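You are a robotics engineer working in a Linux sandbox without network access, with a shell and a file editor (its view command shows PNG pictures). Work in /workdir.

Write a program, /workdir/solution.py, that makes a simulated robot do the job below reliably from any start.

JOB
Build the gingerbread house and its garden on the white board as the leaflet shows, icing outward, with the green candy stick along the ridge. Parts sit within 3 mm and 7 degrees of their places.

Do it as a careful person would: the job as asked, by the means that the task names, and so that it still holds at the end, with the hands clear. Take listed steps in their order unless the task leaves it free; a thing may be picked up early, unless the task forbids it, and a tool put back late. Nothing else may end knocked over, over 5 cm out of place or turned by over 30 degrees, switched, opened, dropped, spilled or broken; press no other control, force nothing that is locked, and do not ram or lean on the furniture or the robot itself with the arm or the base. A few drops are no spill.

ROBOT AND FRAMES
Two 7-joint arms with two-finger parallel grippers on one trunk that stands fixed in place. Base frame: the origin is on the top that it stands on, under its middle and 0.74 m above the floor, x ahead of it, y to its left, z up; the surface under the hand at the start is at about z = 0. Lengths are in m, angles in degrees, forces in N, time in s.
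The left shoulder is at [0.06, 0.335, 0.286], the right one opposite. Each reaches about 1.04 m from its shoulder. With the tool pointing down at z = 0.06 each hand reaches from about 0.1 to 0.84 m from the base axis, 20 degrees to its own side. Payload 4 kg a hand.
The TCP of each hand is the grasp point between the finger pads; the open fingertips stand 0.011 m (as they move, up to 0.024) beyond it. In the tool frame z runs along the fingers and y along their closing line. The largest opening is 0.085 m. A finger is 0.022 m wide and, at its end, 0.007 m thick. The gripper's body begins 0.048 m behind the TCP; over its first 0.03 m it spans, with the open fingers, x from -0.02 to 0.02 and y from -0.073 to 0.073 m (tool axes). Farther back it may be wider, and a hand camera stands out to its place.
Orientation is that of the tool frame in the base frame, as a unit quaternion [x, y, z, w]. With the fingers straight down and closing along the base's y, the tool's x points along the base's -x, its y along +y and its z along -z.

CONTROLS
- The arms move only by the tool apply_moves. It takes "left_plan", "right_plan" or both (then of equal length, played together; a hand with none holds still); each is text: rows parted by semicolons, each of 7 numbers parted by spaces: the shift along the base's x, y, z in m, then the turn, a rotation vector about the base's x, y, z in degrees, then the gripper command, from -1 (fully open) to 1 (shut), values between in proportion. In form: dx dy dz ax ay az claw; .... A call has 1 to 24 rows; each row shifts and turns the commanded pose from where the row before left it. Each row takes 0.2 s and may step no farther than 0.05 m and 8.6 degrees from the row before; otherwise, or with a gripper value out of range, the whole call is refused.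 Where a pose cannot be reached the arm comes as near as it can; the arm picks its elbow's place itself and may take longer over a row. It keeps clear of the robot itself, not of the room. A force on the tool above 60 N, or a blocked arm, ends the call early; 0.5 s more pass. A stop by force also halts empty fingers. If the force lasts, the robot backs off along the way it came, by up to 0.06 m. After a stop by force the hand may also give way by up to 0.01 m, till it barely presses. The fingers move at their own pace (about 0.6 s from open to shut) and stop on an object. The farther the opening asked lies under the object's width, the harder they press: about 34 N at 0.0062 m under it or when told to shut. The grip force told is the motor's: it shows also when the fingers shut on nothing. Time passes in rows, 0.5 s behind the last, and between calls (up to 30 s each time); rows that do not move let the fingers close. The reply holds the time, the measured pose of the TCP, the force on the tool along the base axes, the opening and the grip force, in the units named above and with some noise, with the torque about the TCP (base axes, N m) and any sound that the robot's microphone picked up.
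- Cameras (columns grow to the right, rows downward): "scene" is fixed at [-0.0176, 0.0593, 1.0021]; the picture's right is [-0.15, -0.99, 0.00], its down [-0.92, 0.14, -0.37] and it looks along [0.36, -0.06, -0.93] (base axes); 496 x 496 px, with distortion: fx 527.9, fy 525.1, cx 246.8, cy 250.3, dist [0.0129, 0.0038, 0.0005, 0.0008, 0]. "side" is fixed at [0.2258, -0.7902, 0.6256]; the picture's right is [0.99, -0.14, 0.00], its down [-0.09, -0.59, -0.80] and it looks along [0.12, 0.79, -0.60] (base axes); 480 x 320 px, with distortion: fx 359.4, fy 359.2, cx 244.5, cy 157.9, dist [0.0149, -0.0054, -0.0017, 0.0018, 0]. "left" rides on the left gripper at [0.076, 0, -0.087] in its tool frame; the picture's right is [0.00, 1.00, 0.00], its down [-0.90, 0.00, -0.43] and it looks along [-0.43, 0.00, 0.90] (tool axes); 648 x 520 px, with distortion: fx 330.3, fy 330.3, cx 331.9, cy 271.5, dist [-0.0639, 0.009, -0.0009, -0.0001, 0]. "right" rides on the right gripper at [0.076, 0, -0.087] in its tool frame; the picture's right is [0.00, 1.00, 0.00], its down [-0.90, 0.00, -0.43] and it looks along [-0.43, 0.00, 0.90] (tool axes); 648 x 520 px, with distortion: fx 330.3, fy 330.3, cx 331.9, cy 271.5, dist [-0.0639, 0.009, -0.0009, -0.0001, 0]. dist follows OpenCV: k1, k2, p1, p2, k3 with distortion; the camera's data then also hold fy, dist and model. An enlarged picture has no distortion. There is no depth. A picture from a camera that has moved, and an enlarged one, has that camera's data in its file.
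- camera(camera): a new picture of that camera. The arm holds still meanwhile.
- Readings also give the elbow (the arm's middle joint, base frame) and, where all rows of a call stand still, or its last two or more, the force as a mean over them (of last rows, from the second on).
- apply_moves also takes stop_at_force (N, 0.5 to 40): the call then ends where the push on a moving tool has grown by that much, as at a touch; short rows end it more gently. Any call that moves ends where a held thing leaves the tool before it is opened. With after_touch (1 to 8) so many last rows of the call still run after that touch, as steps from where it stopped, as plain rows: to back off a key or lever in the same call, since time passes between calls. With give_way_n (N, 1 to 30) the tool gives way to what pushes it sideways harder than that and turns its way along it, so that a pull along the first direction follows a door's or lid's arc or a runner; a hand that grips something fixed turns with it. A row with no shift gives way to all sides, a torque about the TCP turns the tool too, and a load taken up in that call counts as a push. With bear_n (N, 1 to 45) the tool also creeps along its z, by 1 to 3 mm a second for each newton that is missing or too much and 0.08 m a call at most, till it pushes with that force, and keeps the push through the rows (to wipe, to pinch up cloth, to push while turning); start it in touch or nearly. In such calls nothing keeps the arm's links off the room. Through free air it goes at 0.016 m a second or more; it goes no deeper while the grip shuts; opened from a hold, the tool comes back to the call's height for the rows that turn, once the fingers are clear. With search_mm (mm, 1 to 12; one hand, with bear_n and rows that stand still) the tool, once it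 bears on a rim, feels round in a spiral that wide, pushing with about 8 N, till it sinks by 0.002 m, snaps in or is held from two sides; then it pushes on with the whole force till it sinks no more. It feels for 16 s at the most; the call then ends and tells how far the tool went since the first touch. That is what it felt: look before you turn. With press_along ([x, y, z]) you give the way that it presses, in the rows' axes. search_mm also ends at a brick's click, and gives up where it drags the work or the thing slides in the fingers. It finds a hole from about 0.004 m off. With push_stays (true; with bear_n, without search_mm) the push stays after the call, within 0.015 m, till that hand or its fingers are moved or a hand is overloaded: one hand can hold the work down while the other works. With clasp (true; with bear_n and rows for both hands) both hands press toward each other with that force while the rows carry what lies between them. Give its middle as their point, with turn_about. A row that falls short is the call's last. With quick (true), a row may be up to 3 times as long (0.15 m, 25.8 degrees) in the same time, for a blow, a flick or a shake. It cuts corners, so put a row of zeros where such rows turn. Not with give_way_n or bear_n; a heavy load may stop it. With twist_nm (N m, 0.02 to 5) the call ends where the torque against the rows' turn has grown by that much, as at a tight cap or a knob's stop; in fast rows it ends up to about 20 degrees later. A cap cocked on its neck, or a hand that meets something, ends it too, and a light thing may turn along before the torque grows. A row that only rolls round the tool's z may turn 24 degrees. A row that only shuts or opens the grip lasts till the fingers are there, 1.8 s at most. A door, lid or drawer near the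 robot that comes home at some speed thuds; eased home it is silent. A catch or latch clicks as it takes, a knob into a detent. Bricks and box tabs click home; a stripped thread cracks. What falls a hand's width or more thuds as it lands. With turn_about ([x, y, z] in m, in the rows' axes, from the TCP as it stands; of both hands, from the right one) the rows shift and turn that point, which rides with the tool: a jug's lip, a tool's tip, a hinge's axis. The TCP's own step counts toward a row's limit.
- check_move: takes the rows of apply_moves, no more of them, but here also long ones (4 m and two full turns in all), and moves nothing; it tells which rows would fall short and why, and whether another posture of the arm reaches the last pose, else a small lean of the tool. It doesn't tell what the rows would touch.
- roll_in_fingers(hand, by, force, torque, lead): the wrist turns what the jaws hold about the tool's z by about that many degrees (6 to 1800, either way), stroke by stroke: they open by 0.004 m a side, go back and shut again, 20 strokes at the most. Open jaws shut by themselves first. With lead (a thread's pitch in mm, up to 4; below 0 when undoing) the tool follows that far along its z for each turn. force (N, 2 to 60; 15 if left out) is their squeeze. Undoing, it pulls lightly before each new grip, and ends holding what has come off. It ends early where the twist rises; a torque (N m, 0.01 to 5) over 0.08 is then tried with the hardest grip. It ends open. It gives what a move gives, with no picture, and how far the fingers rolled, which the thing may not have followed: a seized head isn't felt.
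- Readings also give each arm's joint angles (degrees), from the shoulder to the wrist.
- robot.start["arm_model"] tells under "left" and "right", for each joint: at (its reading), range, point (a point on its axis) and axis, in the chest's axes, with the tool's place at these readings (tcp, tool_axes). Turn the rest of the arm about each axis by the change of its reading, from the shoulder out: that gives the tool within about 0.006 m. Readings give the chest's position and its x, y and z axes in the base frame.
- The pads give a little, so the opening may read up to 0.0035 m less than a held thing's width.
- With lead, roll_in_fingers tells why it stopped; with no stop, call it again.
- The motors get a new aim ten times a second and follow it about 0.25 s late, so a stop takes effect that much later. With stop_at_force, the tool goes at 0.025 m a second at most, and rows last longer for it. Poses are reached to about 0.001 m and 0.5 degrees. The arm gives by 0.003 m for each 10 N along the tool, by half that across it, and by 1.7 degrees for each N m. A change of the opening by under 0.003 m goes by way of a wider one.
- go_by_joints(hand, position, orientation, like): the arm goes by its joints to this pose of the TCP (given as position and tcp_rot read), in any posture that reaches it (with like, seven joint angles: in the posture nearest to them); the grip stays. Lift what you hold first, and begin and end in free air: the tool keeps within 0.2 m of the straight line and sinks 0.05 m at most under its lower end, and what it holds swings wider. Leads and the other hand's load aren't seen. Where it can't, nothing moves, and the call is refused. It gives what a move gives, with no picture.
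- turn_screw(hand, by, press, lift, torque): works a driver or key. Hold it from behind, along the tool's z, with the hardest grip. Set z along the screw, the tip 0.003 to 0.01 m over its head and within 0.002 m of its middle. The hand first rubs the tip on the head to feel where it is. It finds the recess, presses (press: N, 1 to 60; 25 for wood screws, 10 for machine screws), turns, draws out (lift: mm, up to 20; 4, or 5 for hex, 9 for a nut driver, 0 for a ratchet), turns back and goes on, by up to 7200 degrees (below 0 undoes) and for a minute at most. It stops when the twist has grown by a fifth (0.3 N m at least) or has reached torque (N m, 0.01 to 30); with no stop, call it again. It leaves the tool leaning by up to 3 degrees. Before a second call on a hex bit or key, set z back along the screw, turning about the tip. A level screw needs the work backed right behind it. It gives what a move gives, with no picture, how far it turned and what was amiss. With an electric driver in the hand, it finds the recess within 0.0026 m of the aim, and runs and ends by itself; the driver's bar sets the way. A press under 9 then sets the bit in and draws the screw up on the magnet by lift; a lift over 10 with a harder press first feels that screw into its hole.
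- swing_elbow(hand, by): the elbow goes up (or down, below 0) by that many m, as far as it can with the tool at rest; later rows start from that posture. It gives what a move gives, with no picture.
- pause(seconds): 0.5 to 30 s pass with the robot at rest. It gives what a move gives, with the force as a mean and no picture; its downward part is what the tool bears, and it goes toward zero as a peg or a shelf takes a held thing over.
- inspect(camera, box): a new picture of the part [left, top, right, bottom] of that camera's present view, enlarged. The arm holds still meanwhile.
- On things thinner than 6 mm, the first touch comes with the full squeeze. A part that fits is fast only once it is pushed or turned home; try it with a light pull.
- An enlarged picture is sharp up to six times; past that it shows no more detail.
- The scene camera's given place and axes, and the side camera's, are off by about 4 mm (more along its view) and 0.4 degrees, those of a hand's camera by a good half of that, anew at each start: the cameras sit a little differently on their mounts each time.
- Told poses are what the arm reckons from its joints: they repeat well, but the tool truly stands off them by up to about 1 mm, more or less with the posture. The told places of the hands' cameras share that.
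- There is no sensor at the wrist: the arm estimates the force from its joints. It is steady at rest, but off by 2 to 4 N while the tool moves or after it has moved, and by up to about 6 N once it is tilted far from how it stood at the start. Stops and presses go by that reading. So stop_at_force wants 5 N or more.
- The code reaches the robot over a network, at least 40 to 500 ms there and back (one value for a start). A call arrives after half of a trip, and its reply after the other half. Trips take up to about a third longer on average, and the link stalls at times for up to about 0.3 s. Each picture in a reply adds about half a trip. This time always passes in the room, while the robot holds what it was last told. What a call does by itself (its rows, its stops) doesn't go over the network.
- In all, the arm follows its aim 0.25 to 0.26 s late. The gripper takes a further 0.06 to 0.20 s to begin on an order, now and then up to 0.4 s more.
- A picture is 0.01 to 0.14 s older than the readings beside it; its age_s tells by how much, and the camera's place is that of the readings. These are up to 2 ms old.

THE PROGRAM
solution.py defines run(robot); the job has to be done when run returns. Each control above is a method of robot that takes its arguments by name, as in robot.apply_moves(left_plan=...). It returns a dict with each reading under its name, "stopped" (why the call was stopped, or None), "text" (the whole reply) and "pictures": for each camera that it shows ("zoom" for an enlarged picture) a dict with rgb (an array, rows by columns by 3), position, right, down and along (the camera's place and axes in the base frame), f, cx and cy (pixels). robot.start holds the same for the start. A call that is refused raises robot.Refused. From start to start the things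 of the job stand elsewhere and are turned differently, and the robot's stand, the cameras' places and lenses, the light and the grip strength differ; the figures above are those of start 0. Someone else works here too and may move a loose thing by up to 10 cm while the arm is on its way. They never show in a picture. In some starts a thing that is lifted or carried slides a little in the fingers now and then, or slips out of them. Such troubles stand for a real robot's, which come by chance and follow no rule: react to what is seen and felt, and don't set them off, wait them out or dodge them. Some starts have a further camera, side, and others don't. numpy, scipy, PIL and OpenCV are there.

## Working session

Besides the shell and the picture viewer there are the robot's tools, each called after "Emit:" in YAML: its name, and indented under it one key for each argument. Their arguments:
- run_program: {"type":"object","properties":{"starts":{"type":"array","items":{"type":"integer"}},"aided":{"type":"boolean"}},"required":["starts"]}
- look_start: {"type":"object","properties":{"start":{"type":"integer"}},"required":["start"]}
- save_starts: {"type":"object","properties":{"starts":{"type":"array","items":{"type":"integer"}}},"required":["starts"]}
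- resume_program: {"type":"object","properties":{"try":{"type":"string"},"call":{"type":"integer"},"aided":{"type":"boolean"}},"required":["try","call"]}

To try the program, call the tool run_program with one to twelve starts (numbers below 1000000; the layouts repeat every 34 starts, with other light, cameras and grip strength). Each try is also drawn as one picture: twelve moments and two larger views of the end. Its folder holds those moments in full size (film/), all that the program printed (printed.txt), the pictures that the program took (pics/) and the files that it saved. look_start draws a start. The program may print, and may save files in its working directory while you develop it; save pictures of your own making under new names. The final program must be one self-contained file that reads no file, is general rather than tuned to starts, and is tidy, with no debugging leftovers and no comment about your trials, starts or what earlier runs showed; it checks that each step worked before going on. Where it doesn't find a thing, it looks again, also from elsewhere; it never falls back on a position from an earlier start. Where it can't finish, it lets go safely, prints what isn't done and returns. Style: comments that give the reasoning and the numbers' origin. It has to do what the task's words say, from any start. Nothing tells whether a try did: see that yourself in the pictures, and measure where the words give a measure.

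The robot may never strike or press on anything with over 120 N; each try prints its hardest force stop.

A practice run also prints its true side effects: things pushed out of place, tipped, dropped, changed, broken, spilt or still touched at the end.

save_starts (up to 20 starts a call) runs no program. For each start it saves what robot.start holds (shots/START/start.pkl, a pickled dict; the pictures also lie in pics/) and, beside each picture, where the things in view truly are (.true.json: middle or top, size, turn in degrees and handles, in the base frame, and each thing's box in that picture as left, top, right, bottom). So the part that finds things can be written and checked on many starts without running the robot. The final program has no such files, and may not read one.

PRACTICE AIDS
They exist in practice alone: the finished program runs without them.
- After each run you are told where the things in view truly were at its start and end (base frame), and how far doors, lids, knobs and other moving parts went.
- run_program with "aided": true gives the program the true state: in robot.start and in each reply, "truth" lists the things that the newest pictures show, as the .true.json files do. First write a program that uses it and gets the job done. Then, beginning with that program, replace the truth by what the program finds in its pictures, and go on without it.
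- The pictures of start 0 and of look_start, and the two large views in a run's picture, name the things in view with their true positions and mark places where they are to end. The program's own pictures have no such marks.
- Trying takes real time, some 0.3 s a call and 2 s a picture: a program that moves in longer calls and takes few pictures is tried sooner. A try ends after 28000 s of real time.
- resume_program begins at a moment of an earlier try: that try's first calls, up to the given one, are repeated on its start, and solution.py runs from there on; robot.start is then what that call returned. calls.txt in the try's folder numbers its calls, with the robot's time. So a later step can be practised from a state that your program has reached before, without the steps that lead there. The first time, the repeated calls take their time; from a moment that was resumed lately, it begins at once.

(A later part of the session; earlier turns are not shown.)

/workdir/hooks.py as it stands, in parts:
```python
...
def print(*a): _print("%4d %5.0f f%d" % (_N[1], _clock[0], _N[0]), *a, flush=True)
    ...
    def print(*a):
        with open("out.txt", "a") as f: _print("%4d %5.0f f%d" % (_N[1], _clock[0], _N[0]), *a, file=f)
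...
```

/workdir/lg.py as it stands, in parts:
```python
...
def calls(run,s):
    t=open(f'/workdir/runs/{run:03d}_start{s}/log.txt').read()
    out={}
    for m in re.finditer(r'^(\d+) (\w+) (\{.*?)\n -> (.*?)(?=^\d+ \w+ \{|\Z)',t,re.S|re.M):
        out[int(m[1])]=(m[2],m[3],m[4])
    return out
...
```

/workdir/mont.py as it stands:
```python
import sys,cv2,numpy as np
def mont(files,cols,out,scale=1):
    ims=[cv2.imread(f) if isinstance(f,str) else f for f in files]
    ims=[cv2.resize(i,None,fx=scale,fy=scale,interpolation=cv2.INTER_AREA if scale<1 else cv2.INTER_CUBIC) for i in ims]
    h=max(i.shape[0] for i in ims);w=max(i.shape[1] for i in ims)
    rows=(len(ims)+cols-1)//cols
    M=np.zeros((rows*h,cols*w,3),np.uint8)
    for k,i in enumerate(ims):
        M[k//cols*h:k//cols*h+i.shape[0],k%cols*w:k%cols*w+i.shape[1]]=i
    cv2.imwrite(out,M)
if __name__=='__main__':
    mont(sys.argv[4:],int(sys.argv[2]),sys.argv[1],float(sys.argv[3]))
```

```bash
cd /workdir; cat src/i_hands.py src/j_job.py; cat hooks.py
```

```text
# ---------------------------------------------------------------- moving and looking

class Hands:
    """The robot's controls, with the room's model kept up to date."""

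    def __init__(self, robot):
        self.robot, self.room = robot, Room(robot.start)
        self.claws = {arm: -1.0 for arm in self.room.arms}
        self.scene_shift, self.squeezes = np.eye(4), {}

    def call(self, control, **arguments):
        reply = getattr(self.robot, control)(**arguments)
        for arm in self.room.arms:
            if arm.name + "_position" in reply:
                arm.read(reply)
        return reply

    def plan(self, arm, poses):
        rows = [np.r_[step(a, b) * (0.001, 0.001, 0.001, 1, 1, 1), self.claws[arm]] for a, b in zip(poses, poses[1:])]
        return {arm.name + "_plan": ";".join(" ".join(f"{value:.5f}" for value in row) for row in rows)}

    def play(self, arm, poses, **options):
        """Goes through the poses, a row each; tells why it stopped, if it did."""
        for k in range(0, len(poses) - 1, 24):
            stopped = self.call("apply_moves", **self.plan(arm, poses[k:k + 25]), **options)["stopped"]
            if stopped:
                return stopped
        return None

    def slide(self, arm, *targets, pace=20.0, **options):
        """Goes in straight lines, pace mm a row. Steps count from the measured pose, so errors don't add up."""
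        poses = [arm.T]
        for target in targets:
            start, (distance, angle) = poses[-1], apart(poses[-1], target)
            count = int(max(distance / pace, angle / 5)) + 1
            poses += [moved(start, step(start, target) * (k + 1) / count) for k in range(count)]
        return self.play(arm, poses, **options)

    def fingers(self, arm, opening):
        self.claws[arm] = 1 - 2 * opening / 85
        self.play(arm, [arm.T, arm.T])

    def grip(self, arm, width):
        """Closes on a thing this wide with 10 to 17 N; from 21 N on, gingerbread and candy give.

        The force follows from how far under the width the fingers are sent, in steps of 1 mm.
        """
        for _ in range(3):
            under = self.squeezes.setdefault(width, min(4, round(width)))
            self.fingers(arm, round(width) - under)
            print(" grip", width, under, round(arm.width, 1), arm.grip)
            if not width - 3.5 < arm.width < width + 2 or arm.grip < 1:
                return False
            if arm.grip > 10 or under >= round(width):
                return True
            self.squeezes[width] = min(under + int(np.clip((14 - arm.grip) / (arm.grip / (under - 1.5)), 1, 3)), round(width))
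            self.fingers(arm, width + 4)
        return False

    def reaches(self, arm, poses):
        """Asks the robot whether it can follow these poses from where it is."""
        chosen = np.unique(np.linspace(0, len(poses) - 1, 25).round().astype(int))
        return not self.call("check_move", **self.plan(arm, [poses[k] for k in chosen])).get(f"{arm.name} hand would fall short")

    def by_joints(self, arm, goal):
        """In pieces of at most 50 degrees, so that the tool stays near the way that was found free."""
        for q in np.linspace(arm.q, goal, int(np.abs(goal - arm.q).max() / 50) + 2)[1:]:
            T = arm.chain.forward(q)[0][0]
            try:
                reply = self.call("go_by_joints", hand=arm.name, position=(T[:3, 3] / 1000).tolist(),
                                  orientation=Rotation.from_matrix(T[:3, :3]).as_quat().tolist(), like=q.tolist())
            except self.robot.Refused as refusal:
                raise Failed(f"the {arm.name} arm refused its way: {refusal}")
            if reply["stopped"]:
                raise Failed(f"the {arm.name} arm was stopped: {reply['stopped']}")

    def travel(self, arm, goal, opening=None, boxes=None):
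        """Takes the arm to a posture on a free way, after parking the other one."""
        other = self.room.other(arm)
        if goal is not arm.parked:
            self.park(other)
        width = arm.width if opening is None else max(opening, arm.width) if arm.width < 40 else opening
        if opening is not None and opening < arm.width - 20:
            self.fingers(arm, opening)
        elif opening is not None:
            self.claws[arm] = 1 - 2 * opening / 85
        way = self.room.route(arm, arm.q, goal, width, arm.load, (boxes or self.room.furniture()) + other.boxes(other.q))

        # Rows are much faster than go_by_joints. Each leg starts and ends slowly, so no corner is cut.
        postures = [arm.q]
        for a, b in zip(way, way[1:]):
            tools = arm.chain.forward(np.linspace(a, b, 21))[0]
            distance, angle = 20 * np.max([apart(*pair) for pair in zip(tools, tools[1:])], 0)
            count = int(1.3 * max(distance / 48, angle / 8.2)) + 2
            part = np.arange(1, count + 1) / count
            postures += list(a + (part - 0.28 * np.sin(2 * np.pi * part) / (2 * np.pi))[:, None] * (b - a))
        poses = list(arm.chain.forward(np.array(postures))[0])
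        if self.reaches(arm, poses):
            stopped = self.play(arm, poses)
            if stopped:
                raise Failed(f"the {arm.name} arm was stopped: {stopped}")
        else:
            self.play(arm, [arm.T, arm.T])
            for q in way[1:]:
                self.by_joints(arm, q)
        if apart(arm.T, poses[-1])[0] > 8 or apart(arm.T, poses[-1])[1] > 3:
            raise Failed(f"the {arm.name} arm fell short")

    def park(self, arm, boxes=None):
        if apart(arm.T, arm.chain.forward(arm.parked)[0][0])[0] > 20:
            self.travel(arm, arm.parked, boxes=boxes)

    def look(self, source, box=None):
        """A picture from an arm's camera or from a named one; enlarged, if a box is given."""
        name = source if isinstance(source, str) else source.name
        reply = self.call("camera", camera=name) if box is None else self.call("inspect", camera=name, box=box)
        view = View(reply["pictures"][name if box is None else "zoom"])
        view.camera, view.arm = name, None if isinstance(source, str) else source
        if view.arm:
            view.arm.follow(view.T)
            view.T = view.T @ view.arm.mount_error
            view.tool, view.width = view.arm.T, view.arm.width
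        elif name == "scene":
            view.T = self.scene_shift @ view.T
        return view

    def closer(self, view, centre, radius):
        """An enlarged picture, by the same camera, of a ball of this radius."""
        seen = apply(inv(view.T), centre)
        half = np.minimum(view.f * radius / seen[2] * view.size / view.size[1], view.size / 2)
        middle = np.clip(view.pixels(seen), half, view.size - half)
        return self.look(view.arm or view.camera, [int(value) for value in np.r_[middle - half, middle + half]])

    def fit(self, views, loose, widths, calibrate=None):
        """Fits things to the views and leaves them where they fit best.

        loose lists a thing, a frame on its base, and how far it may shift along and turn about that
        frame's axes (sigmas). With calibrate, that arm's camera is fitted too, by its finger pads.
        """
        things = [thing for thing, _, _ in loose]
        everything = list(self.room.things.values()) + self.room.parts
        tracked = things + [t for t in everything if t.base in things and t not in things]
        rest = [t for t in everything if t not in tracked]
        before = [thing.local for thing in things]
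        grippers = [(finger_pads(v.width), finger_bodies(v.width)) if v.arm else () for v in views]

        def scene(x, k):
            for i, (thing, frame, _) in enumerate(loose):
                thing.local = frame @ small(x[6 * i:6 * i + 6]) @ inv(frame) @ before[i]
            seen = inv(views[k].T @ small(x[-6:]) if calibrate else views[k].T)
            gripper = [(shape, seen @ views[k].tool) for shape in grippers[k]]
            return [(t.shape, seen @ t.T) for t in tracked] + gripper + [(t.shape, seen @ t.T) for t in rest]

        # A hand's camera sits about 2 mm and 0.25 degrees off its told place.
        sigma = np.concatenate([s for _, _, s in loose] + [(2, 2, 2, 0.3, 0.3, 0.3)] * bool(calibrate))
        fit = Fit(views, scene, len(tracked) + bool(calibrate), np.maximum(sigma, 1e-3), widths)
        scene(fit.x, 0)
        fit.of = {thing: fit.support(k) for k, thing in enumerate(tracked)}
        if calibrate:
            calibrate.mount_error = calibrate.mount_error @ small(fit.x[-6:])
        return fit
# ---------------------------------------------------------------- the job

def standing(thing, spread):
    """A thing on the table, for fit: it may be off by spread mm. The arm errs by 0.5 mm and 0.1 degrees."""
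    return thing, thing.local, (spread, spread, 0.6, 0.1, 0.1, spread / 4)


def slotted(part):
    """A part in a slot or hole: 0.5 mm of play lets it shift and lean a little."""
    lean = 2.0 if part.kind in ("cane", "stick", "lollipop") else 0.05
    return part, part.local, (0.3, 0.3, 0.1, max(lean, 0.7), lean, 5.0 if part.kind == "cane" else 0.5)


def gripped(part):
    """A part between the pads: it can only slide along them and turn about their closing line."""
    return part, shift(z=15), (1.0, 0.15, 1.0, 0.15, 1.5, 3.0 if abs(part.local[1, 0]) > 0.7 else 0.15)


class Job(Hands):

    # ------------------------------------------------------------ finding the things

    def search(self, view):
        pole = [(vec(-15 - 0.14 * z, 0, z), 70 if z < 120 else 25) for z in range(40, 700, 15)]
        return Search(view, pole + [s for arm in self.room.arms if arm is not view.arm for s in arm.spheres()])

    def candidates(self, search, thing):
        """Poses in which the thing fits the picture, with their merits, the best first."""
        view, found = search.view, []

        def faces_camera(places):
            yaw = np.radians(places[:, 2])
            normals = np.c_[0.866 * np.sin(yaw), -0.866 * np.cos(yaw), np.full(len(yaw), 0.5)]
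            return (unit(view.T[:3, 3] - places * (1, 1, 0)) * normals).sum(1) > 0.45

        leaflet = thing.kind == "leaflet"
        probes = probes_for(thing, self.room.on(thing))
        for score, place in search.best(probes, 30 if leaflet else 20, 5, faces_camera if leaflet else None):
            thing.put(flat(*place, REST_HEIGHT[thing.kind]))
            fit = self.fit([view], [standing(thing, 20)], (8, 4, 2, 1))
            found.append((score + (0.5 if leaflet else 2) * fit.support()[0], thing.T))
        return sorted(found, key=lambda item: -item[0])

    def survey(self):
        room = self.room
        rise = {arm: max(380 - arm.T[2, 3], 0) for arm in room.arms}
        plans = [self.plan(arm, [shift(z=z) @ arm.T for z in np.linspace(0, rise[arm], 6)]) for arm in room.arms]
        self.call("apply_moves", **plans[0], **plans[1])
        # Nothing is known of the table yet, except that the leaflet is the highest thing on it.
        unknown = room.furniture() + [span((-200, -900, 0), (1100, 900, 270))]
        for arm in room.arms:
            self.park(arm, unknown)

        view = self.look("scene")
        self.overview = search = self.search(view)
        away = flat(5000, 0, 0)
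        for kind in ("board", "large rack", "small rack", "leaflet"):
            room.things[kind] = thing = Thing(kind, away)
            room.parts += [Thing(part, T, thing) for part, T in RACK_PLACES.get(kind, [])]
        for thing in room.things.values():
            merit, T = self.candidates(search, thing)[0]
            thing.put(T)
            search.cover([thing] + room.on(thing))
            print("found", thing.kind, round(merit, 2), T[:2, 3].round(), round(yaw_of(T)))

        # A rack looks much the same from both ends; an enlarged picture tells them apart.
        for kind in ("large rack", "small rack"):
            rack, tries = room.things[kind], []
            close = self.closer(view, rack.T[:3, 3], 190)
            for T in spun(rack.T, 2):
                rack.put(T)
                tries.append((self.fit([close], [standing(rack, 10)], (5, 2.5, 1.2, 0.7)).support()[0], rack.T))
            rack.put(max(tries, key=lambda item: item[0])[1])
            print(kind, [round(m, 2) for m, _ in tries])

        board, racks = room.things["board"], [room.things["large rack"], room.things["small rack"]]
        if sum(np.linalg.norm(a.chain.shoulder - r.T[:3, 3]) - np.linalg.norm(a.chain.shoulder - o.T[:3, 3])
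               for a, r, o in zip(room.arms, racks, racks[::-1])) > 0:
            racks.reverse()
        pairs = sorted(zip(room.arms, racks), key=lambda pair: pair[1].kind == "large rack")
        for arm, rack in pairs:
            seen_at = board.T
            views = [self.visit(arm, thing.T[:3, 3], 300) for thing in (board, rack)]
            fit = self.fit(views, [standing(board, 10), standing(rack, 10)], (8, 4, 2, 1, 0.6), calibrate=arm)
            print("calibrated", arm.name, fit.x[-6:].round(2), np.round([fit.of[board][0], fit.of[rack][0]], 2))
            if arm is pairs[0][0]:
                # The scene camera's error is much the same for all that it saw.
                self.scene_shift = shift(*(board.T - seen_at)[:2, 3])
                for thing in room.things.values():
                    if thing not in (board, rack):
                        thing.put(self.scene_shift @ thing.T)
        view.T = self.scene_shift @ view.T
        self.lollipop = Thing("lollipop", away)
        room.parts.append(self.lollipop)
        self.find_lollipop(view)

    def visit(self, arm, target, distance):
        """A picture of the target from the arm's camera."""
        for q in self.room.viewpoints(arm, target, distance)[:4]:
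            try:
                self.travel(arm, q)
                return self.look(arm)
            except Failed as trouble:
                print(trouble)
        raise Failed(f"the {arm.name} arm finds no place to look from")

    def find_lollipop(self, view):
        """Finds the yellow head, on the table or on a rack, and then the white stick that leaves it."""
        part, search = self.lollipop, self.search(view)
        for pixel, area in search.blobs("yellow")[:3]:
            base = next((t for t in self.room.things.values() if t.kind != "leaflet" and
                         (np.abs(apply(inv(t.T), view.on_level(pixel, t.T[2, 3] + 13))[:2]) < t.shape.corners.max(0)[:2]).all()), None)
            head = view.on_level(pixel, 13 + (base.T[2, 3] if base else 0))
            if not 0.1 < area / (np.pi * (13 * view.f / apply(inv(view.T), head)[2]) ** 2) < 1.6:
                continue
            if view.f / apply(inv(view.T), head)[2] < 1:
                return self.find_lollipop(self.closer(view, head, 110))
            poses = [shift(*head) @ turn(z=yaw) @ turn(y=-tilt) @ shift(z=-67)
                     for tilt in (81, 180) for yaw in range(0, 360, 3)]
            stick = grid([0], [0], range(2, 50, 3))
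            along = np.array([apply(T, stick) for T in poses])
            sideways = unit(np.cross(along[:, -1] - along[:, 0], along[:, 0] - view.T[:3, 3]))[:, None]
            light = [np.log(view.colours(view.project(along + d * sideways))[..., 2] + 8) for d in (0, -6, 6)]
            ridge = (light[0] - np.maximum(light[1], light[2])).clip(-0.1, 0.3).mean(1)
            part.put(poses[ridge.argmax()])
            fit = self.fit([view], [(part, shift(*head), (3, 3, 1, 2, 2, 3))], (3, 1.5, 0.8, 0.5))
            print("lollipop", head.round(), ridge.max().round(2), part.T[:3, 2].round(2), fit.x.round(1), np.round(fit.of[part], 2))
            if fit.of[part][0] > 0.5:
                return True
        return False

    # ------------------------------------------------------------ one part from one place to another

    def choose(self, part, seat):
        """The pick and the placing to do next, and the seat and base that the placing is for."""
        room, board = self.room, self.room.things["board"]
        picks = room.picks(part)
        placings = room.placings(room.arms, part, seat, board, GRASPS[part.kind])
        options = [(cost, pick, placing, seat, board) for cost, pick, placing in room.transfers(picks, placings)]
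        for cost, *option in options[:8]:
            if room.passable(part, *option[:2]):
                print("plan", seat.name, option[0].arm.name, round(cost, 2), option[0].grasp.T[:3, 2].round(2))
                return option
        raise Failed("no arm can take it to its place")

    def pick(self, part, stop):
        arm, grasp = stop.arm, stop.grasp
        part.put(stop.T, part.base)
        on_part = grasp.T
        self.travel(arm, stop.before, grasp.opening(True))
        planned = part.T @ on_part
        view = self.look(arm)
        if part.base:
            fit = self.fit([view], [standing(part.base, 2), slotted(part)], (2.5, 1.2, 0.7, 0.5))
            print(" pre", fit.x.round(1), np.round(fit.of[part.base], 2), np.round(fit.of[part], 2))
        elif not self.find_lollipop(view):
            raise Failed("it isn't where it was")
        target = part.T @ on_part
        if part.base is None:
            target = level(part.T) @ grasp.T
        if apart(planned, target)[0] > 8 or apart(planned, target)[1] > 10:
            raise Failed("it has moved")
        stopped = (self.slide(arm, target @ shift(z=8 - BACK), target @ shift(z=-6), pace=5, stop_at_force=10)
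                   or self.slide(arm, target, pace=3, stop_at_force=10))
        print(" at", step(arm.T, target).round(1))
        if stopped:
            self.slide(arm, arm.T @ shift(z=-BACK))
            raise Failed(f"the fingers met something: {stopped}")
        if not self.grip(arm, grasp.width):
            self.fingers(arm, grasp.opening(True))
            self.slide(arm, arm.T @ shift(z=-BACK))
            raise Failed(f"the fingers closed to {arm.width:.1f} mm")
        # The pads square the part and centre it.
        held = inv(arm.T) @ part.T
        error = step(inv(on_part), held)
        part.local = moved(inv(on_part), error * (1, 0, 1, 0, 1, 0))
        part.base, arm.load = arm, part
        lifted = shift(z=arm.chain.forward(stop.after)[0][0][2, 3] - arm.T[2, 3]) @ arm.T
        stopped = self.slide(arm, lifted, pace=5, stop_at_force=20)
        if stopped:
            raise Failed(f"lifting stopped: {stopped}")
        before = part.local
        fit = self.fit([self.look(arm)], [gripped(part)], (2, 1, 0.6, 0.4))
        print(" held", fit.x.round(2), np.round(fit.of[part], 2))
        part.local = before

    def place(self, part, stop, seat, base):
        arm, grasp = stop.arm, stop.grasp
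        on_base = inv(base.T) @ shift(*seat.drop * base.T[:3, :3] @ seat.way) @ stop.T
        self.travel(arm, stop.before)
        before = part.local
        fit = self.fit([self.look(arm)], [standing(base, 2), gripped(part)], (2.5, 1.2, 0.7, 0.5))
        print(" hover", fit.x.round(1), np.round(fit.of[base], 2), np.round(fit.of[part], 2))
        part.local = before
        way = base.T[:3, :3] @ seat.way

        def over(height):
            return shift(*-height * way) @ base.T @ on_base @ inv(part.local)

        for height in (9, 5.5, 2):
            if self.slide(arm, over(seat.depth + seat.drop + height), pace=3, stop_at_force=7):
                print("  early stop")
                break
            print("  line", step(arm.T, over(seat.depth + seat.drop + height)).round(1))
        rest = arm.force
        stopped = self.slide(arm, over(seat.drop or -3), pace=2.5 if seat.depth < 30 else 4, stop_at_force=7)
        left = step(arm.T, over(0))
        print(" in", stopped and stopped[:40], "left", round(left[:3] @ way, 1), left.round(1), (arm.force - rest).round(1))
        self.fingers(arm, grasp.opening(False))
        arm.load, part.base, part.local = None, base, on_base
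        self.slide(arm, arm.T @ shift(z=-10), arm.T @ shift(z=-BACK), pace=12)
        fit = self.fit([self.look(arm)], [standing(base, 1), (part, part.local, (1, 1, 2, 2, 2, 2))], (2.5, 1.2, 0.7, 0.5))
        print(" after", fit.x.round(1), np.round(fit.of[base], 2), np.round(fit.of[part], 2))
        part.local = on_base

    def install(self, seat):
        board = self.room.things["board"]
        part = next(p for p in self.room.parts if p.kind == seat.kind and p.base is not board)
        for _ in range(3):
            try:
                pick, placing, where, base = self.choose(part, seat)
                self.pick(part, pick)
                return self.place(part, placing, where, base)
            except Failed as trouble:
                print(f"{seat.name}: {trouble}")
                if part.base in self.room.arms:
                    arm = part.base
                    if "left the tool" not in str(trouble):
                        raise
                    print("DROP", seat.name, arm.T[:3, 3].round())
                    self.fit([self.look(arm)], [standing(board, 1)], (1,))
                    arm.load = None
                    self.room.parts.remove(part)
                    self.park(arm)
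                    self.fit([self.closer(self.look("scene"), vec(300, 0, 0), 300)], [standing(board, 1)], (1,))
                    return


def run(robot):
    job = Job(robot)
    job.survey()
    for seats in STEPS:
        for seat in seats:
            job.install(seat)
    for arm in job.room.arms:
        job.park(arm)


# ---- development hooks
import pickle as _pk, os as _os, time as _time
np.set_printoptions(precision=2, suppress=True, linewidth=200)
_os.makedirs("fits", exist_ok=True)
_fit, _call, _print, _N, _clock = Hands.fit, Hands.call, print, [0, 0], [0.0]
def print(*a): _print("%4d %5.0f f%d" % (_N[1], _clock[0], _N[0]), *a, flush=True)
def _overlay(fit, k, scale=1.5):
    e = fit.edges[k]; im = cv2.resize(e.view.rgb[:, :, ::-1].astype(np.uint8), None, fx=scale, fy=scale, interpolation=cv2.INTER_CUBIC)
    for p, ww, d in zip(e.pixels, fit.matches[k][1], e.distinct):
        c = ((0, 255, 0) if ww > 0.12 else (0, 0, 255)) if d else ((255, 255, 0) if ww > 0.12 else (255, 0, 255))
        cv2.circle(im, tuple(np.round(((p + .5) * scale - .5) * 16).astype(int)), int(8 * scale), c, -1, cv2.LINE_AA, 4)
    return im
def _fit2(self, views, loose, widths, *a, **k):
    keep = views[0].arm is not None or views[0].f > 700
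    if keep:
        _N[0] += 1
        full = [v.rgb for v in views]
        for v in views: v.rgb = v.rgb.astype(np.uint8)
        _pk.dump((self.room, views, loose, widths, k), open("fits/%03d.pkl" % _N[0], "wb"))
        for v, r in zip(views, full): v.rgb = r
    fit = _fit(self, views, loose, widths, *a, **k)
    if keep:
        cv2.imwrite("fits/%03d.jpg" % _N[0], np.hstack([_overlay(fit, j) for j in range(len(views))]))
    return fit
def _call2(self, control, **a):
    r = _call(self, control, **a); _clock[0] = r.get("clock", _clock[0]); _N[1] += 1
    extra = {k: v for k, v in r.items() if k not in ("pictures", "text", "truth")}
    with open("log.txt", "a") as f: f.write("%d %s %s\n -> %s\n" % (_N[1], control, str(a)[:300], r.get("text")))
    if control == "go_by_joints" or r.get("sound") or "sound" in r.get("text", ""): print("   *", control, r.get("sound", ""))
    return r
Hands.fit, Hands.call = _fit2, _call2
import sys as _sys, types as _types
_m = _types.ModuleType("sol"); _sys.modules["sol"] = _m
for _c in (Room, Arm, Thing, Shape, View, Chain):
    _c.__module__ = "sol"; setattr(_m, _c.__name__, _c)
_run = run
def run(robot):
    import builtins
    global print
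    lines = []
    def print(*a):
        with open("out.txt", "a") as f: _print("%4d %5.0f f%d" % (_N[1], _clock[0], _N[0]), *a, file=f)
    try:
        _run(robot)
    except Exception:
        import traceback
        print(traceback.format_exc()); _print("CRASH", traceback.format_exc()[-200:])
```

```bash
cd /workdir; cat dev.py t6.py lg.py strips.py build.sh; ls runs | tail -30; ls runs/013_start3 | head -20; ls runs/013_start2/film; tail -12 runs/013_start2/out.txt; tail -12 runs/013_start8/out.txt
```

```text
import glob,pickle,time,json,sys
for _f in sorted(glob.glob('/workdir/src/*.py')): exec(compile(open(_f).read(),_f,'exec'))
np.set_printoptions(precision=2,suppress=True,linewidth=200)
def overlay(fit,k=0,scale=2,flip=False):
    e=fit.edges[k]; im=cv2.resize(e.view.rgb[:,:,::-1].astype(np.uint8),None,fx=scale,fy=scale,interpolation=cv2.INTER_CUBIC)
    m,w=fit.matches[k]
    for p,ww,d in zip(e.pixels,w,e.distinct):
        c=((0,255,0) if ww>0.12 else (0,0,255)) if d else ((255,255,0) if ww>0.12 else (255,0,255))
        cv2.circle(im,tuple(np.round(((p+.5)*scale-.5)*16).astype(int)),int(8*scale),c,-1,cv2.LINE_AA,4)
    return np.ascontiguousarray(im[::-1,::-1]) if flip else im
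def tool(st,h): return pose(Rotation.from_quat(st[h+'_tcp_rot']).as_matrix(),1000*np.array(st[h+'_position']))
from mont import mont
def start(s): return pickle.load(open(f'/workdir/shots/{s}/start.pkl','rb'))
def truth_list(s):
    out={}
    for f in glob.glob(f'/workdir/shots/{s}/pics/*.true.json'):
        for t in json.load(open(f))['things']: out[(t['name'],tuple(t['centre']))]=t
    return list(out.values())
def truth(things):
    """poses of board, racks, lollipop"""
    by={}
    for t in things: by.setdefault(t['name'],[]).append(t)
    c=lambda t:1000*np.array(t['centre'])
    R={}
    if 'slotted house board' in by: t=by['slotted house board'][0]; R['board']=flat(*c(t)[:2],t['yaw'],20)
    for n,off in (('gingerbread door gable',(0,23)),('gingerbread window gable',(0,-23))):
        if n in by: t=by[n][0]; R['large rack']=flat(*c(t)[:2],t['yaw'],22)@shift(*off)
    for n,off in (('gingerbread door piece',(30,115)),('pointed tree half',(30,-69)),('tabbed tree half',(30,-23))):
        if n in by: t=by[n][0]; R['small rack']=flat(*c(t)[:2],t['yaw'],22)@shift(*off)
    if 'lollipop' in by: R['lolli']=by['lollipop'][0]
    return R
def lolli_pose(t):
    c=1000*np.array(t['centre'])
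    if t['tilt']<30 or t['tilt']>150: return shift(*c)@turn(x=180)@shift(z=-40)
    a=np.radians(t['yaw']-90); z=vec(np.cos(a)*.988,np.sin(a)*.988,.156)
    return level(pose(np.c_[z,z,z],c-40*z))
def true_room(s):
    S=start(s); R=truth(truth_list(s)); room=Room(S)
    for k in ('board','large rack','small rack'): room.things[k]=Thing(k,R[k])
    room.things['leaflet']=Thing('leaflet',pickle.load(open('/workdir/leaflets.pkl','rb'))[s])
    for k,pl in RACK_PLACES.items(): room.parts+=[Thing(n,T,room.things[k]) for n,T in pl]
    if 'lolli' in R: room.parts.append(Thing('lollipop',lolli_pose(R['lolli'])))
    for a in room.arms: a.q=a.parked.copy(); a.T=a.chain.forward(a.q)[0][0]
    return room
def sub(p,*pairs):
    p='/workdir/src/'+p; s=open(p).read()
    for a,b in pairs:
        assert s.count(a)==1,(p,s.count(a),a); s=s.replace(a,b)
    open(p,'w').write(s)
import types as _types
_m=_types.ModuleType('sol'); sys.modules['sol']=_m
for _c in (Room,Arm,Thing,Shape,View,Chain): setattr(_m,_c.__name__,_c)
def load_fit(run,n):
    room,views,loose,widths,k=pickle.load(open(glob.glob(f'/workdir/runs/{run:03d}_*/fits/{n:03d}.pkl')[0],'rb'))
    for v in views: v.rgb=v.rgb.astype(np.float32)
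    H=Job.__new__(Job); H.room=room
    return H,views,loose,widths,k
def load_room(run,s,n):
    room,views,loose,widths,k=pickle.load(open(f'/workdir/runs/{run:03d}_start{s}/fits/{n:03d}.pkl','rb'))
    for v in views: v.rgb=v.rgb.astype(np.float32)
    for t in list(room.things.values())+room.parts: t.shape=SHAPES[t.kind]
    H=Job.__new__(Job); H.room=room
    return H,views,loose,widths,k
SEATS={s.name:s for g in STEPS for s in g}
from dev import *
def desc(st):
    g=st.grasp; z=g.T[:3,2]; return st.task[0]+st.arm.name[0].upper()+('x' if abs(g.T[0,1])>.5 else 'y')+'%d'%round(np.degrees(np.arccos(-z[2])))+('h' if g.width==26 else '')
def virtual(room,part,seat,stops):
    part.local=seat.poses[0]; part.base=room.things['board']; part.seat=seat
    for a in room.arms: a.q=a.parked.copy()
    stops[-1].arm.q=stops[-1].after
if __name__=='__main__':
  for s in map(int,sys.argv[1:]) if len(sys.argv)>1 else range(34):
    room=true_room(s); board=room.things['board']; line=f'{s}:'; t=time.time()
    for step_ in STEPS:
        for seat,ps in room.order(step_):
            ps=[p for p in ps if not p.seat]
            if not ps: line+=' none'; continue
            t1=time.time()
            try:
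                c,part,stops=room.choose(ps,seat)
                line+=f' [{seat.name}:{c:.1f} '+','.join(desc(x) for x in stops)+' %.0fs]'%(time.time()-t1) if c>4.5 or len(stops)>4 or 'h' in desc(stops[-1]) or 'o' in [x.task[0] for x in stops] else ' .'
                virtual(room,part,seat,stops)
            except Failed as e:
                line+=f' !!{seat.name}(%.0fs)'%(time.time()-t1); ps[0].local=seat.poses[0]; ps[0].base=board; ps[0].seat=seat
    print(line,'%.0fs'%(time.time()-t),flush=True)
import sys,re,glob
def calls(run,s):
    t=open(f'/workdir/runs/{run:03d}_start{s}/log.txt').read()
    out={}
    for m in re.finditer(r'^(\d+) (\w+) (\{.*?)\n -> (.*?)(?=^\d+ \w+ \{|\Z)',t,re.S|re.M):
        out[int(m[1])]=(m[2],m[3],m[4])
    return out
if __name__=='__main__':
    c=calls(int(sys.argv[1]),int(sys.argv[2])); pat=sys.argv[3]
    for a in sys.argv[4:]:
        lo,_,hi=a.partition('-')
        for n in range(int(lo),int(hi or lo)+1):
            k,args,text=c[n]
            print(n,k,' | '.join(l.replace('left_','l ').replace('right_','r ') for l in text.splitlines() if re.search(pat,l) or not re.match(r'(left|right|chest|clock)',l)))
import sys,re,cv2,numpy as np
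run=int(sys.argv[1]); rows=[]
for s in map(int,sys.argv[2:]):
    ims=[]
    for l in open(f'runs/{run:03d}_start{s}/out.txt'):
        w=l.split()
        if len(w)>3 and w[3]=='plan': name=w[4][:1]+w[5][:5]
        if len(w)>3 and w[3]=='hover':
            n=int(w[2][1:]); im=cv2.imread(f'runs/{run:03d}_start{s}/fits/{n:03d}.jpg')[150:720,440:556].copy()
            cv2.putText(im,f'{s}:{n}',(2,14),0,.5,(255,255,0),1);cv2.putText(im,name,(2,30),0,.5,(255,255,0),1); ims.append(im)
    ims+=[np.zeros_like(ims[0])]*(15-len(ims)); rows.append(np.hstack(ims[:15]))
cv2.imwrite('v/a.png',np.vstack(rows))
#!/bin/bash
cd /workdir
python - "$@" <<'P'
import glob,sys
s='\n\n'.join(open(f).read() for f in sorted(glob.glob('src/*.py')))
if 'final' not in sys.argv: s+=open('hooks.py').read()
open('solution.py','w').write(s); compile(s,'s','exec'); print(len(s.splitlines()),'lines')
P
005_start0
006_start0
007_start0
008_start1
008_start13
008_start16
008_start24
008_start4
008_start7
009_start2
010_start2
010_start3
010_start5
010_start8
011_start3
012_start3
013_start10
013_start11
013_start12
013_start2
013_start3
013_start5
013_start8
013_start9
014_start3
015_start3
016_start0
016_start2
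016_start4
016_start9
calls.txt
film
film.png
fits
log.txt
out.txt
pics
printed.txt
solution.py
00_0s.png
01_24s.png
02_49s.png
03_82s.png
04_108s.png
05_139s.png
06_190s.png
07_242s.png
08_302s.png
09_377s.png
10_494s.png
11_610s.png
 300   568 f59 plan lollipop left 1.88 [-0.71  0.   -0.71]
 303   574 f60 lollipop [ 343. -327.   13.] 0.3 [0.59 0.8  0.14] [-0.4 -0.4 -1.6 -0.8  0.4 -0.4] [  0.99 242.21]
 305   579 f60  at [ 0.1 -0.1  0.  -0.1  0.1 -0. ]
 306   580 f60  grip 26 4 24.8 4.5
 308   582 f60  grip 26 7 24.0 10.7
 310   584 f61  held [-1.06  0.04  0.54 -0.01 -0.2   0.01] [  0.56 205.41]
 314   594 f62  hover [-0.5 -1.5  0.1  0.2 -0.2  0.3 -1.7  0.   0.5 -0.  -0.3  0. ] [  0.93 673.1 ] [  0.52 172.99]
 315   595 f62   line [-0.1  0.6 -0.9 -0.1  0.   0.1]
 316   596 f62   line [ 0.4  0.  -0.1 -0.1  0.   0.1]
 317   598 f62   line [ 0.2  0.2  0.2 -0.1  0.   0.1]
 318   599 f62  in stopped in row 3 (left hand): the force  left 14.5 [ -0.    0.2 -14.5  -0.1   0.1  -0.3] [0.3 0.2 0.2]
 321   603 f63  after [ 1.6 -0.1  0.3  0.2 -0.1 -0.7  0.   0.9 -0.1 -1.   0.  -0. ] [  0.97 722.3 ] [  0.   145.55]
 278   521 f56  at [-0.3  0.4 -0.4 -0.1  0.1  0.2]
 279   523 f56  grip 33 7 29.9 13.4
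 281   525 f57  held [ 0.05 -0.1   0.67  0.03 -1.04 -2.8 ] [  0.76 188.9 ]
 284   531 f58  hover [-1.6 -0.5  0.1  0.3 -0.1  0.1  0.1 -0.2  0.7  0.1 -1.4 -5.8] [  1.   603.52] [  0.64 186.36]
 285   533 f58   line [-0.1 -0.1  0.7  0.2 -0.3 -0.2]
 286   534 f58   line [-0.1  0.2 -0.5 -0.   0.1  0. ]
 287   535 f58   line [ 0.6 -0.1  0.1 -0.   0.1  0. ]
 288   538 f58  in stopped in row 8 (right hand): the force left 0.8 [-0.1 -0.  -0.8 -0.2 -0.  -0.2] [-1.7  0.8  3.4]
 291   541 f59  after [-0.3 -0.   0.2  0.2 -0.1 -0.1  1.1 -0.   2.3  0.6  2.1  0.5] [  1.  638.8] [  0.63 194.92]
 291   541 f59 lollipop: no arm can take it to its place
 291   541 f59 lollipop: no arm can take it to its place
 291   541 f59 lollipop: no arm can take it to its place
```

View /workdir/start0/pics/000_scene.png

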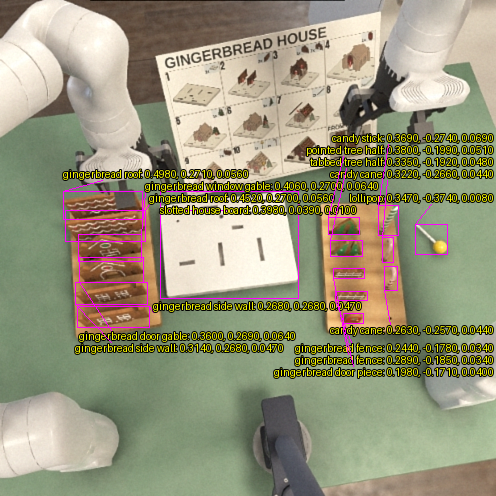

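```bash
cd /workdir; grep -v "line\| at \| grip" runs/013_start2/out.txt | cut -c1-190 | head -80; grep -h -i "DROP\|left the tool" runs/*/out.txt | cut -c1-250
```

```text
   8    24 f0 found board 3.0 [276.  51.] 117
   8    24 f0 found large rack 2.57 [285. 361.] 66
   8    24 f0 found small rack 2.93 [ 299. -211.] -90
   8    24 f0 found leaflet 1.42 [524.  80.] -96
   9    24 f2 large rack [np.float64(0.79), np.float64(0.88)]
  10    24 f4 small rack [np.float64(0.9), np.float64(0.54)]
  17    42 f5 calibrated right [ 0.12  0.35  3.88  0.25 -0.24  0.07] [0.92 1.  ]
  27    67 f6 calibrated left [-1.85  1.22 -6.72 -0.02  0.22 -0.49] [0.93 1.  ]
  28    67 f7 lollipop [ 342. -330.   13.] 0.3 [0.6  0.79 0.12] [ 0.2 -0.1 -0.2 -1.3  1.8 -0.9] [  1.   251.11]
  28    67 f7 plan left wall left 1.81 [ 0.71  0.   -0.71]
  33    78 f8  pre [ 0.3  0.5  0.3  0.2  0.2  0.2 -0.  -0.2  0.   0.1 -0.  -0.1] [  1.   318.69] [  1.   225.85]
  40    89 f9  held [-0.82 -0.11 -0.17 -0.03 -0.65 -0.15] [  1.   147.37]
  43   101 f9 left wall: the left arm was stopped: stopped in row 24 (left hand): the held thing left the tool; the commanded pose is now the measured one
  43   101 f9 DROP left wall [286. -25. 105.]
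  49   112 f11 plan right wall left 1.36 [ 0.5   0.   -0.87]
  52   117 f12  pre [ 0.4  0.  -0.3  0.   0.1 -0.  -0.  -0.2 -0.   0.2 -0.   0. ] [  1.   489.41] [  0.98 270.21]
  57   126 f13  held [-0.29 -0.32 -0.1   0.04 -0.06 -0.14] [  1.   156.85]
  60   132 f14  hover [ 1.7 -0.8  3.2 -0.3 -0.1  0.  -0.3 -0.1 -0.  -0.  -0.3 -0.1] [   0.74 1060.09] [  1.   152.82]
  64   138 f14  in stopped in row 7 (left hand): the force  left 0.3 [ 0.4 -0.4 -0.3  0.  -0.   0.3] [0.4 1.5 1.8]
  67   141 f15  after [ 0.2 -0.2 -0.  -0.1 -0.  -0.1  0.8 -0.6  0.1  0.1 -0.1  0. ] [   0.88 1194.71] [  1.   278.99]
  67   141 f15 plan window gable right 1.14 [-0.26  0.   -0.97]
  76   167 f16  pre [ 1.4 -1.2  0.1 -0.   0.  -0.3  0.2 -0.2  0.  -0.2  0.   0.2] [  1.   558.35] [  0.71 265.41]
  81   175 f17  held [ 0.09  0.05 -0.94  0.03 -0.27 -0.  ] [  1.   181.24]
  84   181 f18  hover [-1.3  1.6 -0.3  0.1  0.2 -0.3 -0.1 -0.  -0.6  0.  -0.3 -0.1] [   0.9  1285.66] [  0.99 168.19]
  88   190 f18  in stopped in row 17 (right hand): the forc left 0.5 [ 0.4 -0.7 -0.5  0.1 -0.   0.1] [-1.6 -0.7  0. ]
  91   193 f19  after [-0.1 -0.1  0.   0.1 -0.1  0.1 -0.1 -0.9  1.2 -0.3 -0.5 -0.1] [   0.9  1361.83] [  1.   245.55]
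  91   193 f19 plan door gable right 0.85 [-0.26  0.   -0.97]
  94   198 f20  pre [-0.1  0.2 -0.  -0.1  0.  -0.   0.2  0.   0.  -0.1  0.  -0.1] [  1.   513.84] [  0.96 271.95]
  99   207 f21  held [ 0.09 -0.03 -0.88  0.08 -0.33 -0.07] [  1.   184.09]
 103   215 f22  hover [ 0.5 -1.3  0.8 -0.3  0.  -0.   0.1 -0.  -0.8  0.1 -0.4 -0.1] [  0.98 932.74] [  0.99 184.22]
 107   223 f22  in stopped in row 16 (right hand): the forc left 5.2 [ 1.  -0.2 -5.2 -0.  -0.  -0.1] [-2.   1.8  0.5]
 110   226 f23  after [ 0.2  0.1  0.1  0.1  0.3 -0.1  0.9 -0.   0.9 -0.4  3.8 -0.4] [  0.9  974.49] [  0.67 217.9 ]
 110   226 f23 plan door left 1.99 [ 0.    0.34 -0.94]
 118   249 f24  pre [-2.7  1.5 -0.6  0.1  0.1  0.1  0.  -0.  -0.   0.7  0.   0. ] [  0.99 443.66] [ 0.88 98.67]
 125   260 f25  held [-0.31 -0.06  0.38 -0.   -0.34  1.81] [ 0.92 83.09]
 129   270 f26  hover [ 0.7  0.7 -0.7  0.1 -0.4  0.4 -0.2  0.   0.5 -0.  -0.9 -0.6] [   0.98 1001.96] [ 1.   29.62]
 133   277 f26  in stopped in row 7 (left hand): the force  left 0.5 [-0.2  0.1 -0.5 -0.1 -0.1 -0.1] [1.3 0.7 0.7]
 136   280 f27  after [-0.1  0.1 -0.2  0.1  0.  -0.   0.2  1.   0.2  1.1 -0.4  0. ] [   0.99 1066.5 ] [ 1.   30.97]
 136   280 f27 plan tabbed tree half right 0.63 [ 0.  0. -1.]
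 143   295 f28  pre [ 1.8 -1.   0.3  0.2 -0.1 -0.2 -0.1 -0.1  0.   0.2  0.  -0.1] [  1.   831.12] [  1.   158.84]
 148   304 f29  held [-0.22 -0.05  0.02  0.09 -0.53 -0.04] [  1.   133.37]
 151   310 f30  hover [ 0.2 -0.4  1.1  0.1  0.4 -0.8 -0.2 -0.1  0.1  0.1 -0.7 -0.1] [  0.96 675.85] [  1.   133.52]
 155   315 f30  in stopped in row 4 (right hand): the force left 10.8 [ -0.2  -0.8 -10.8  -0.2   0.1  -0.3] [-0.2 -0.6 -1.3]
 158   319 f31  after [-1.1 -0.2 -0.1 -0.3  0.   0.3  1.1 -0.2  0.2  0.2  0.8  0.2] [  0.99 801.45] [  1.   170.61]
 158   319 f31 plan pointed tree half right 0.83 [ 0.  0. -1.]
 161   324 f32  pre [ 0.1  0.2 -0.4  0.1 -0.  -0.   0.1 -0.3 -0.   0.   0.  -0.5] [  1.   779.38] [  0.95 142.24]
 166   332 f33  held [-0.06 -0.01 -0.02 -0.01  0.2   0.  ] [  1.   135.25]
 170   340 f34  hover [ 0.3  1.  -0.7 -0.2 -0.4  0.1 -0.2 -0.   0.1  0.  -0.6 -0. ] [  0.91 915.67] [ 1.   83.45]
 174   347 f34  in stopped in row 11 (right hand): the forc left 30.6 [  0.6  -1.2 -30.6  -0.2  -0.1  -0.2] [-0.7 -2.   0.5]
 177   350 f35  after [ 0.2 -0.4 -0.  -0.1 -0.2  0.  -0.7 -1.3 -0.1  0.3  0.4 -0.1] [   0.91 1190.73] [  0.96 154.76]
 177   350 f35 plan left roof right 1.74 [-0.26  0.   -0.97]
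 180   354 f36  pre [ 0.  -0.   0.8  0.2 -0.1 -0.   0.1  0.  -0.  -0.1  0.  -0. ] [  1.   568.77] [  0.77 287.77]
 185   364 f37  held [-0.53  0.1   0.52  0.03 -0.09 -0.  ] [  1.   167.09]
 189   375 f38  hover [ 1.1 -0.9  2.6  0.1  0.3  0.  -0.5  0.1  0.8  0.  -0.2  0. ] [  0.84 560.78] [  0.99 159.68]
 193   381 f38  in stopped in row 5 (right hand): the force left 7.6 [-2.5  4.  -6.   0.6  0.5  0.2] [-0.4 -2.2  1.8]
 196   384 f39  after [-0.5 -0.  -1.3  0.2  0.  -0.1  0.4  0.1 -0.3 -0.5  2.1  1.7] [  0.73 503.84] [ 0.32 99.8 ]
 196   384 f39 right roof: no arm can take it to its place
 196   384 f39 right roof: no arm can take it to its place
 196   384 f39 right roof: no arm can take it to its place
 196   384 f39 plan candy stick left 1.66 [-0.71  0.   -0.71]
 204   411 f40  pre [-1.9  0.   0.7 -0.3 -0.1  0.1 -0.   0.2  0.   0.1  0.2  0. ] [  0.99 603.56] [  0.92 128.77]
 209   420 f41  held [ 0.   -0.09  0.02  0.08 -0.32  0.06] [ 0.96 73.38]
 213   430 f42  hover [ 0.4  1.6 -1.3 -0.2 -0.2  0.2  0.1 -0.1  0.1  0.1 -0.5  0.1] [  0.63 438.61] [ 0.94 76.61]
 217   435 f42  in None left 3.9 [ 0.1  0.3 -3.9 -0.1  0.1  0.1] [ 0.8  0.  -2. ]
 220   439 f43  after [-0.3 -0.1 -0.1 -0.1 -0.   0.1 -0.3  0.3  0.4  0.4 -1.3  0.1] [  0.78 423.52] [  0.34 162.83]
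 220   439 f43 plan left fence left 1.97 [-0.26  0.   -0.97]
 223   445 f44  pre [-0.4 -0.1 -0.5  0.1  0.   0.2 -0.1  0.1  0.  -0.1 -0.  -0.1] [  1.   670.79] [  1.   160.83]
 228   454 f45  held [-0.36 -0.08  0.51 -0.01  0.27 -0.03] [ 1.   91.03]
 231   458 f46  hover [ 1.1 -1.8  0.3  0.   0.   0.1 -0.2 -0.1  0.3  0.   0.3 -0. ] [  0.74 407.4 ] [ 1.   90.76]
 235   464 f46  in None left -0.0 [-0.6  0.4  0.   0.1  0.1  0.1] [2.6 0.8 2.9]
 238   468 f47  after [-0.2 -0.3 -0.7  0.2  0.2 -0.   0.   0.2 -0.6 -0.1  0.4  0.2] [  0.81 553.31] [  1.   157.33]
 238   468 f47 plan right fence left 0.26 [ 0.  0. -1.]
 241   472 f48  pre [ 0.4  0.3 -0.1 -0.   0.1 -0.  -0.1  0.1 -0.  -0.3 -0.   0.1] [  1.   802.82] [  1.   151.39]
 246   480 f49  held [-0.36 -0.02  0.14  0.02  0.27 -0.01] [ 0.97 83.32]
 249   486 f50  hover [-1.9  0.1  0.4 -0.1  0.   0.6 -0.2 -0.   0.   0.   0.5 -0. ] [  1.   308.02] [ 1.   83.03]
 253   492 f50  in stopped in row 7 (left hand): the force  left -0.0 [-0.1 -0.1  0.   0.2  0.   0.2] [1.1 0.1 3. ]
 256   496 f51  after [ 0.3 -0.3  0.3 -0.1 -0.  -0.2 -0.9  0.  -1.9 -0.2 -0.1 -0.2] [  0.98 391.94] [  1.   153.08]
 256   496 f51 plan left cane left 1.5 [ 0.   -0.26 -0.97]
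 259   501 f52  pre [ 0.6 -0.7  0.1 -0.   0.  -0.  -0.   0.  -0.   0.1 -2.6  1.3] [  1.   930.54] [  0.81 116.05]
 268   517 f53  held [-0.15 -0.05  0.1   0.04 -0.35  3.64] [  0.82 130.78]
  43   101 f9 left wall: the left arm was stopped: stopped in row 24 (left hand): the held thing left the tool; the commanded pose is now the measured one
  43   101 f9 DROP left wall [286. -25. 105.]
```

```bash
cd /workdir; grep -l "left the tool" runs/*/log.txt; for r in "10 2" "10 8" "13 2" "13 8"; do set -- $r; echo "== $r"; n=$(python - <<P
from lg import calls
c=calls($1,$2)
print(' '.join(str(k) for k,v in c.items() if 'left the tool' in v[2]))
P
); echo $n; for k in $n; do python lg.py $1 $2 "clock|position|width|grasp" $((k-1))-$((k+1)) | cut -c1-520; done; done; grep -v "line\| at " runs/010_start8/out.txt | cut -c1-150 | tail -12;  grep -v "line\| at " runs/010_start2/out.txt | cut -c1-150 | tail -8
```

```text
runs/010_start2/log.txt
runs/010_start8/log.txt
runs/013_start2/log.txt
== 10 2
70
69 camera taken
70 apply_moves clock: 181.6 | l position: [0.0128, 0.6061, 0.4495] | l gripper_width: 0.0127 | l grasp_force: 0.1 | r position: [0.2964, 0.2662, 0.2179] | r gripper_width: 0.0 | r grasp_force: 18.8 | chest position: [0.0001, -0.0, 0.2859] | stopped in row 9 (right hand): the held thing left the tool; the commanded pose is now the measured one
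== 10 8
170
169 apply_moves clock: 357.3 | l position: [0.0124, 0.6047, 0.4502] | l gripper_width: 0.0432 | l grasp_force: 0.0 | r position: [0.3067, -0.011, 0.1367] | r gripper_width: 0.0125 | r grasp_force: 4.0 | chest position: [-0.0, -0.0, 0.286]
170 apply_moves clock: 359.3 | l position: [0.0124, 0.6047, 0.4502] | l gripper_width: 0.0432 | l grasp_force: 0.1 | r position: [0.3461, -0.0197, 0.1654] | r gripper_width: 0.0127 | r grasp_force: 0.1 | chest position: [-0.0, -0.0, 0.286] | stopped in row 6 (right hand): the held thing left the tool; the commanded pose is now the measured one
171 camera taken
== 13 2
43
42 apply_moves clock: 95.2 | l position: [0.292, 0.3775, 0.2277] | l gripper_width: 0.0065 | l grasp_force: 21.5 | r position: [0.0122, -0.6058, 0.4499] | r gripper_width: 0.0853 | r grasp_force: 0.0 | chest position: [0.0001, -0.0, 0.2859]
43 apply_moves clock: 100.9 | l position: [0.2858, -0.0245, 0.1056] | l gripper_width: 0.002 | l grasp_force: 0.0 | r position: [0.0122, -0.6059, 0.4499] | r gripper_width: 0.0853 | r grasp_force: 0.1 | chest position: [0.0001, -0.0, 0.2859] | stopped in row 24 (left hand): the held thing left the tool; the commanded pose is now the measured one
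44 camera taken
== 13 8
Traceback (most recent call last):
  File "/workdir/lg.py", line 13, in <module>
    k,args,text=c[n]
                ~^^^
KeyError: 71
grep: runs/010_start8/out.txt: No such file or directory
grep: runs/010_start2/out.txt: No such file or directory
```

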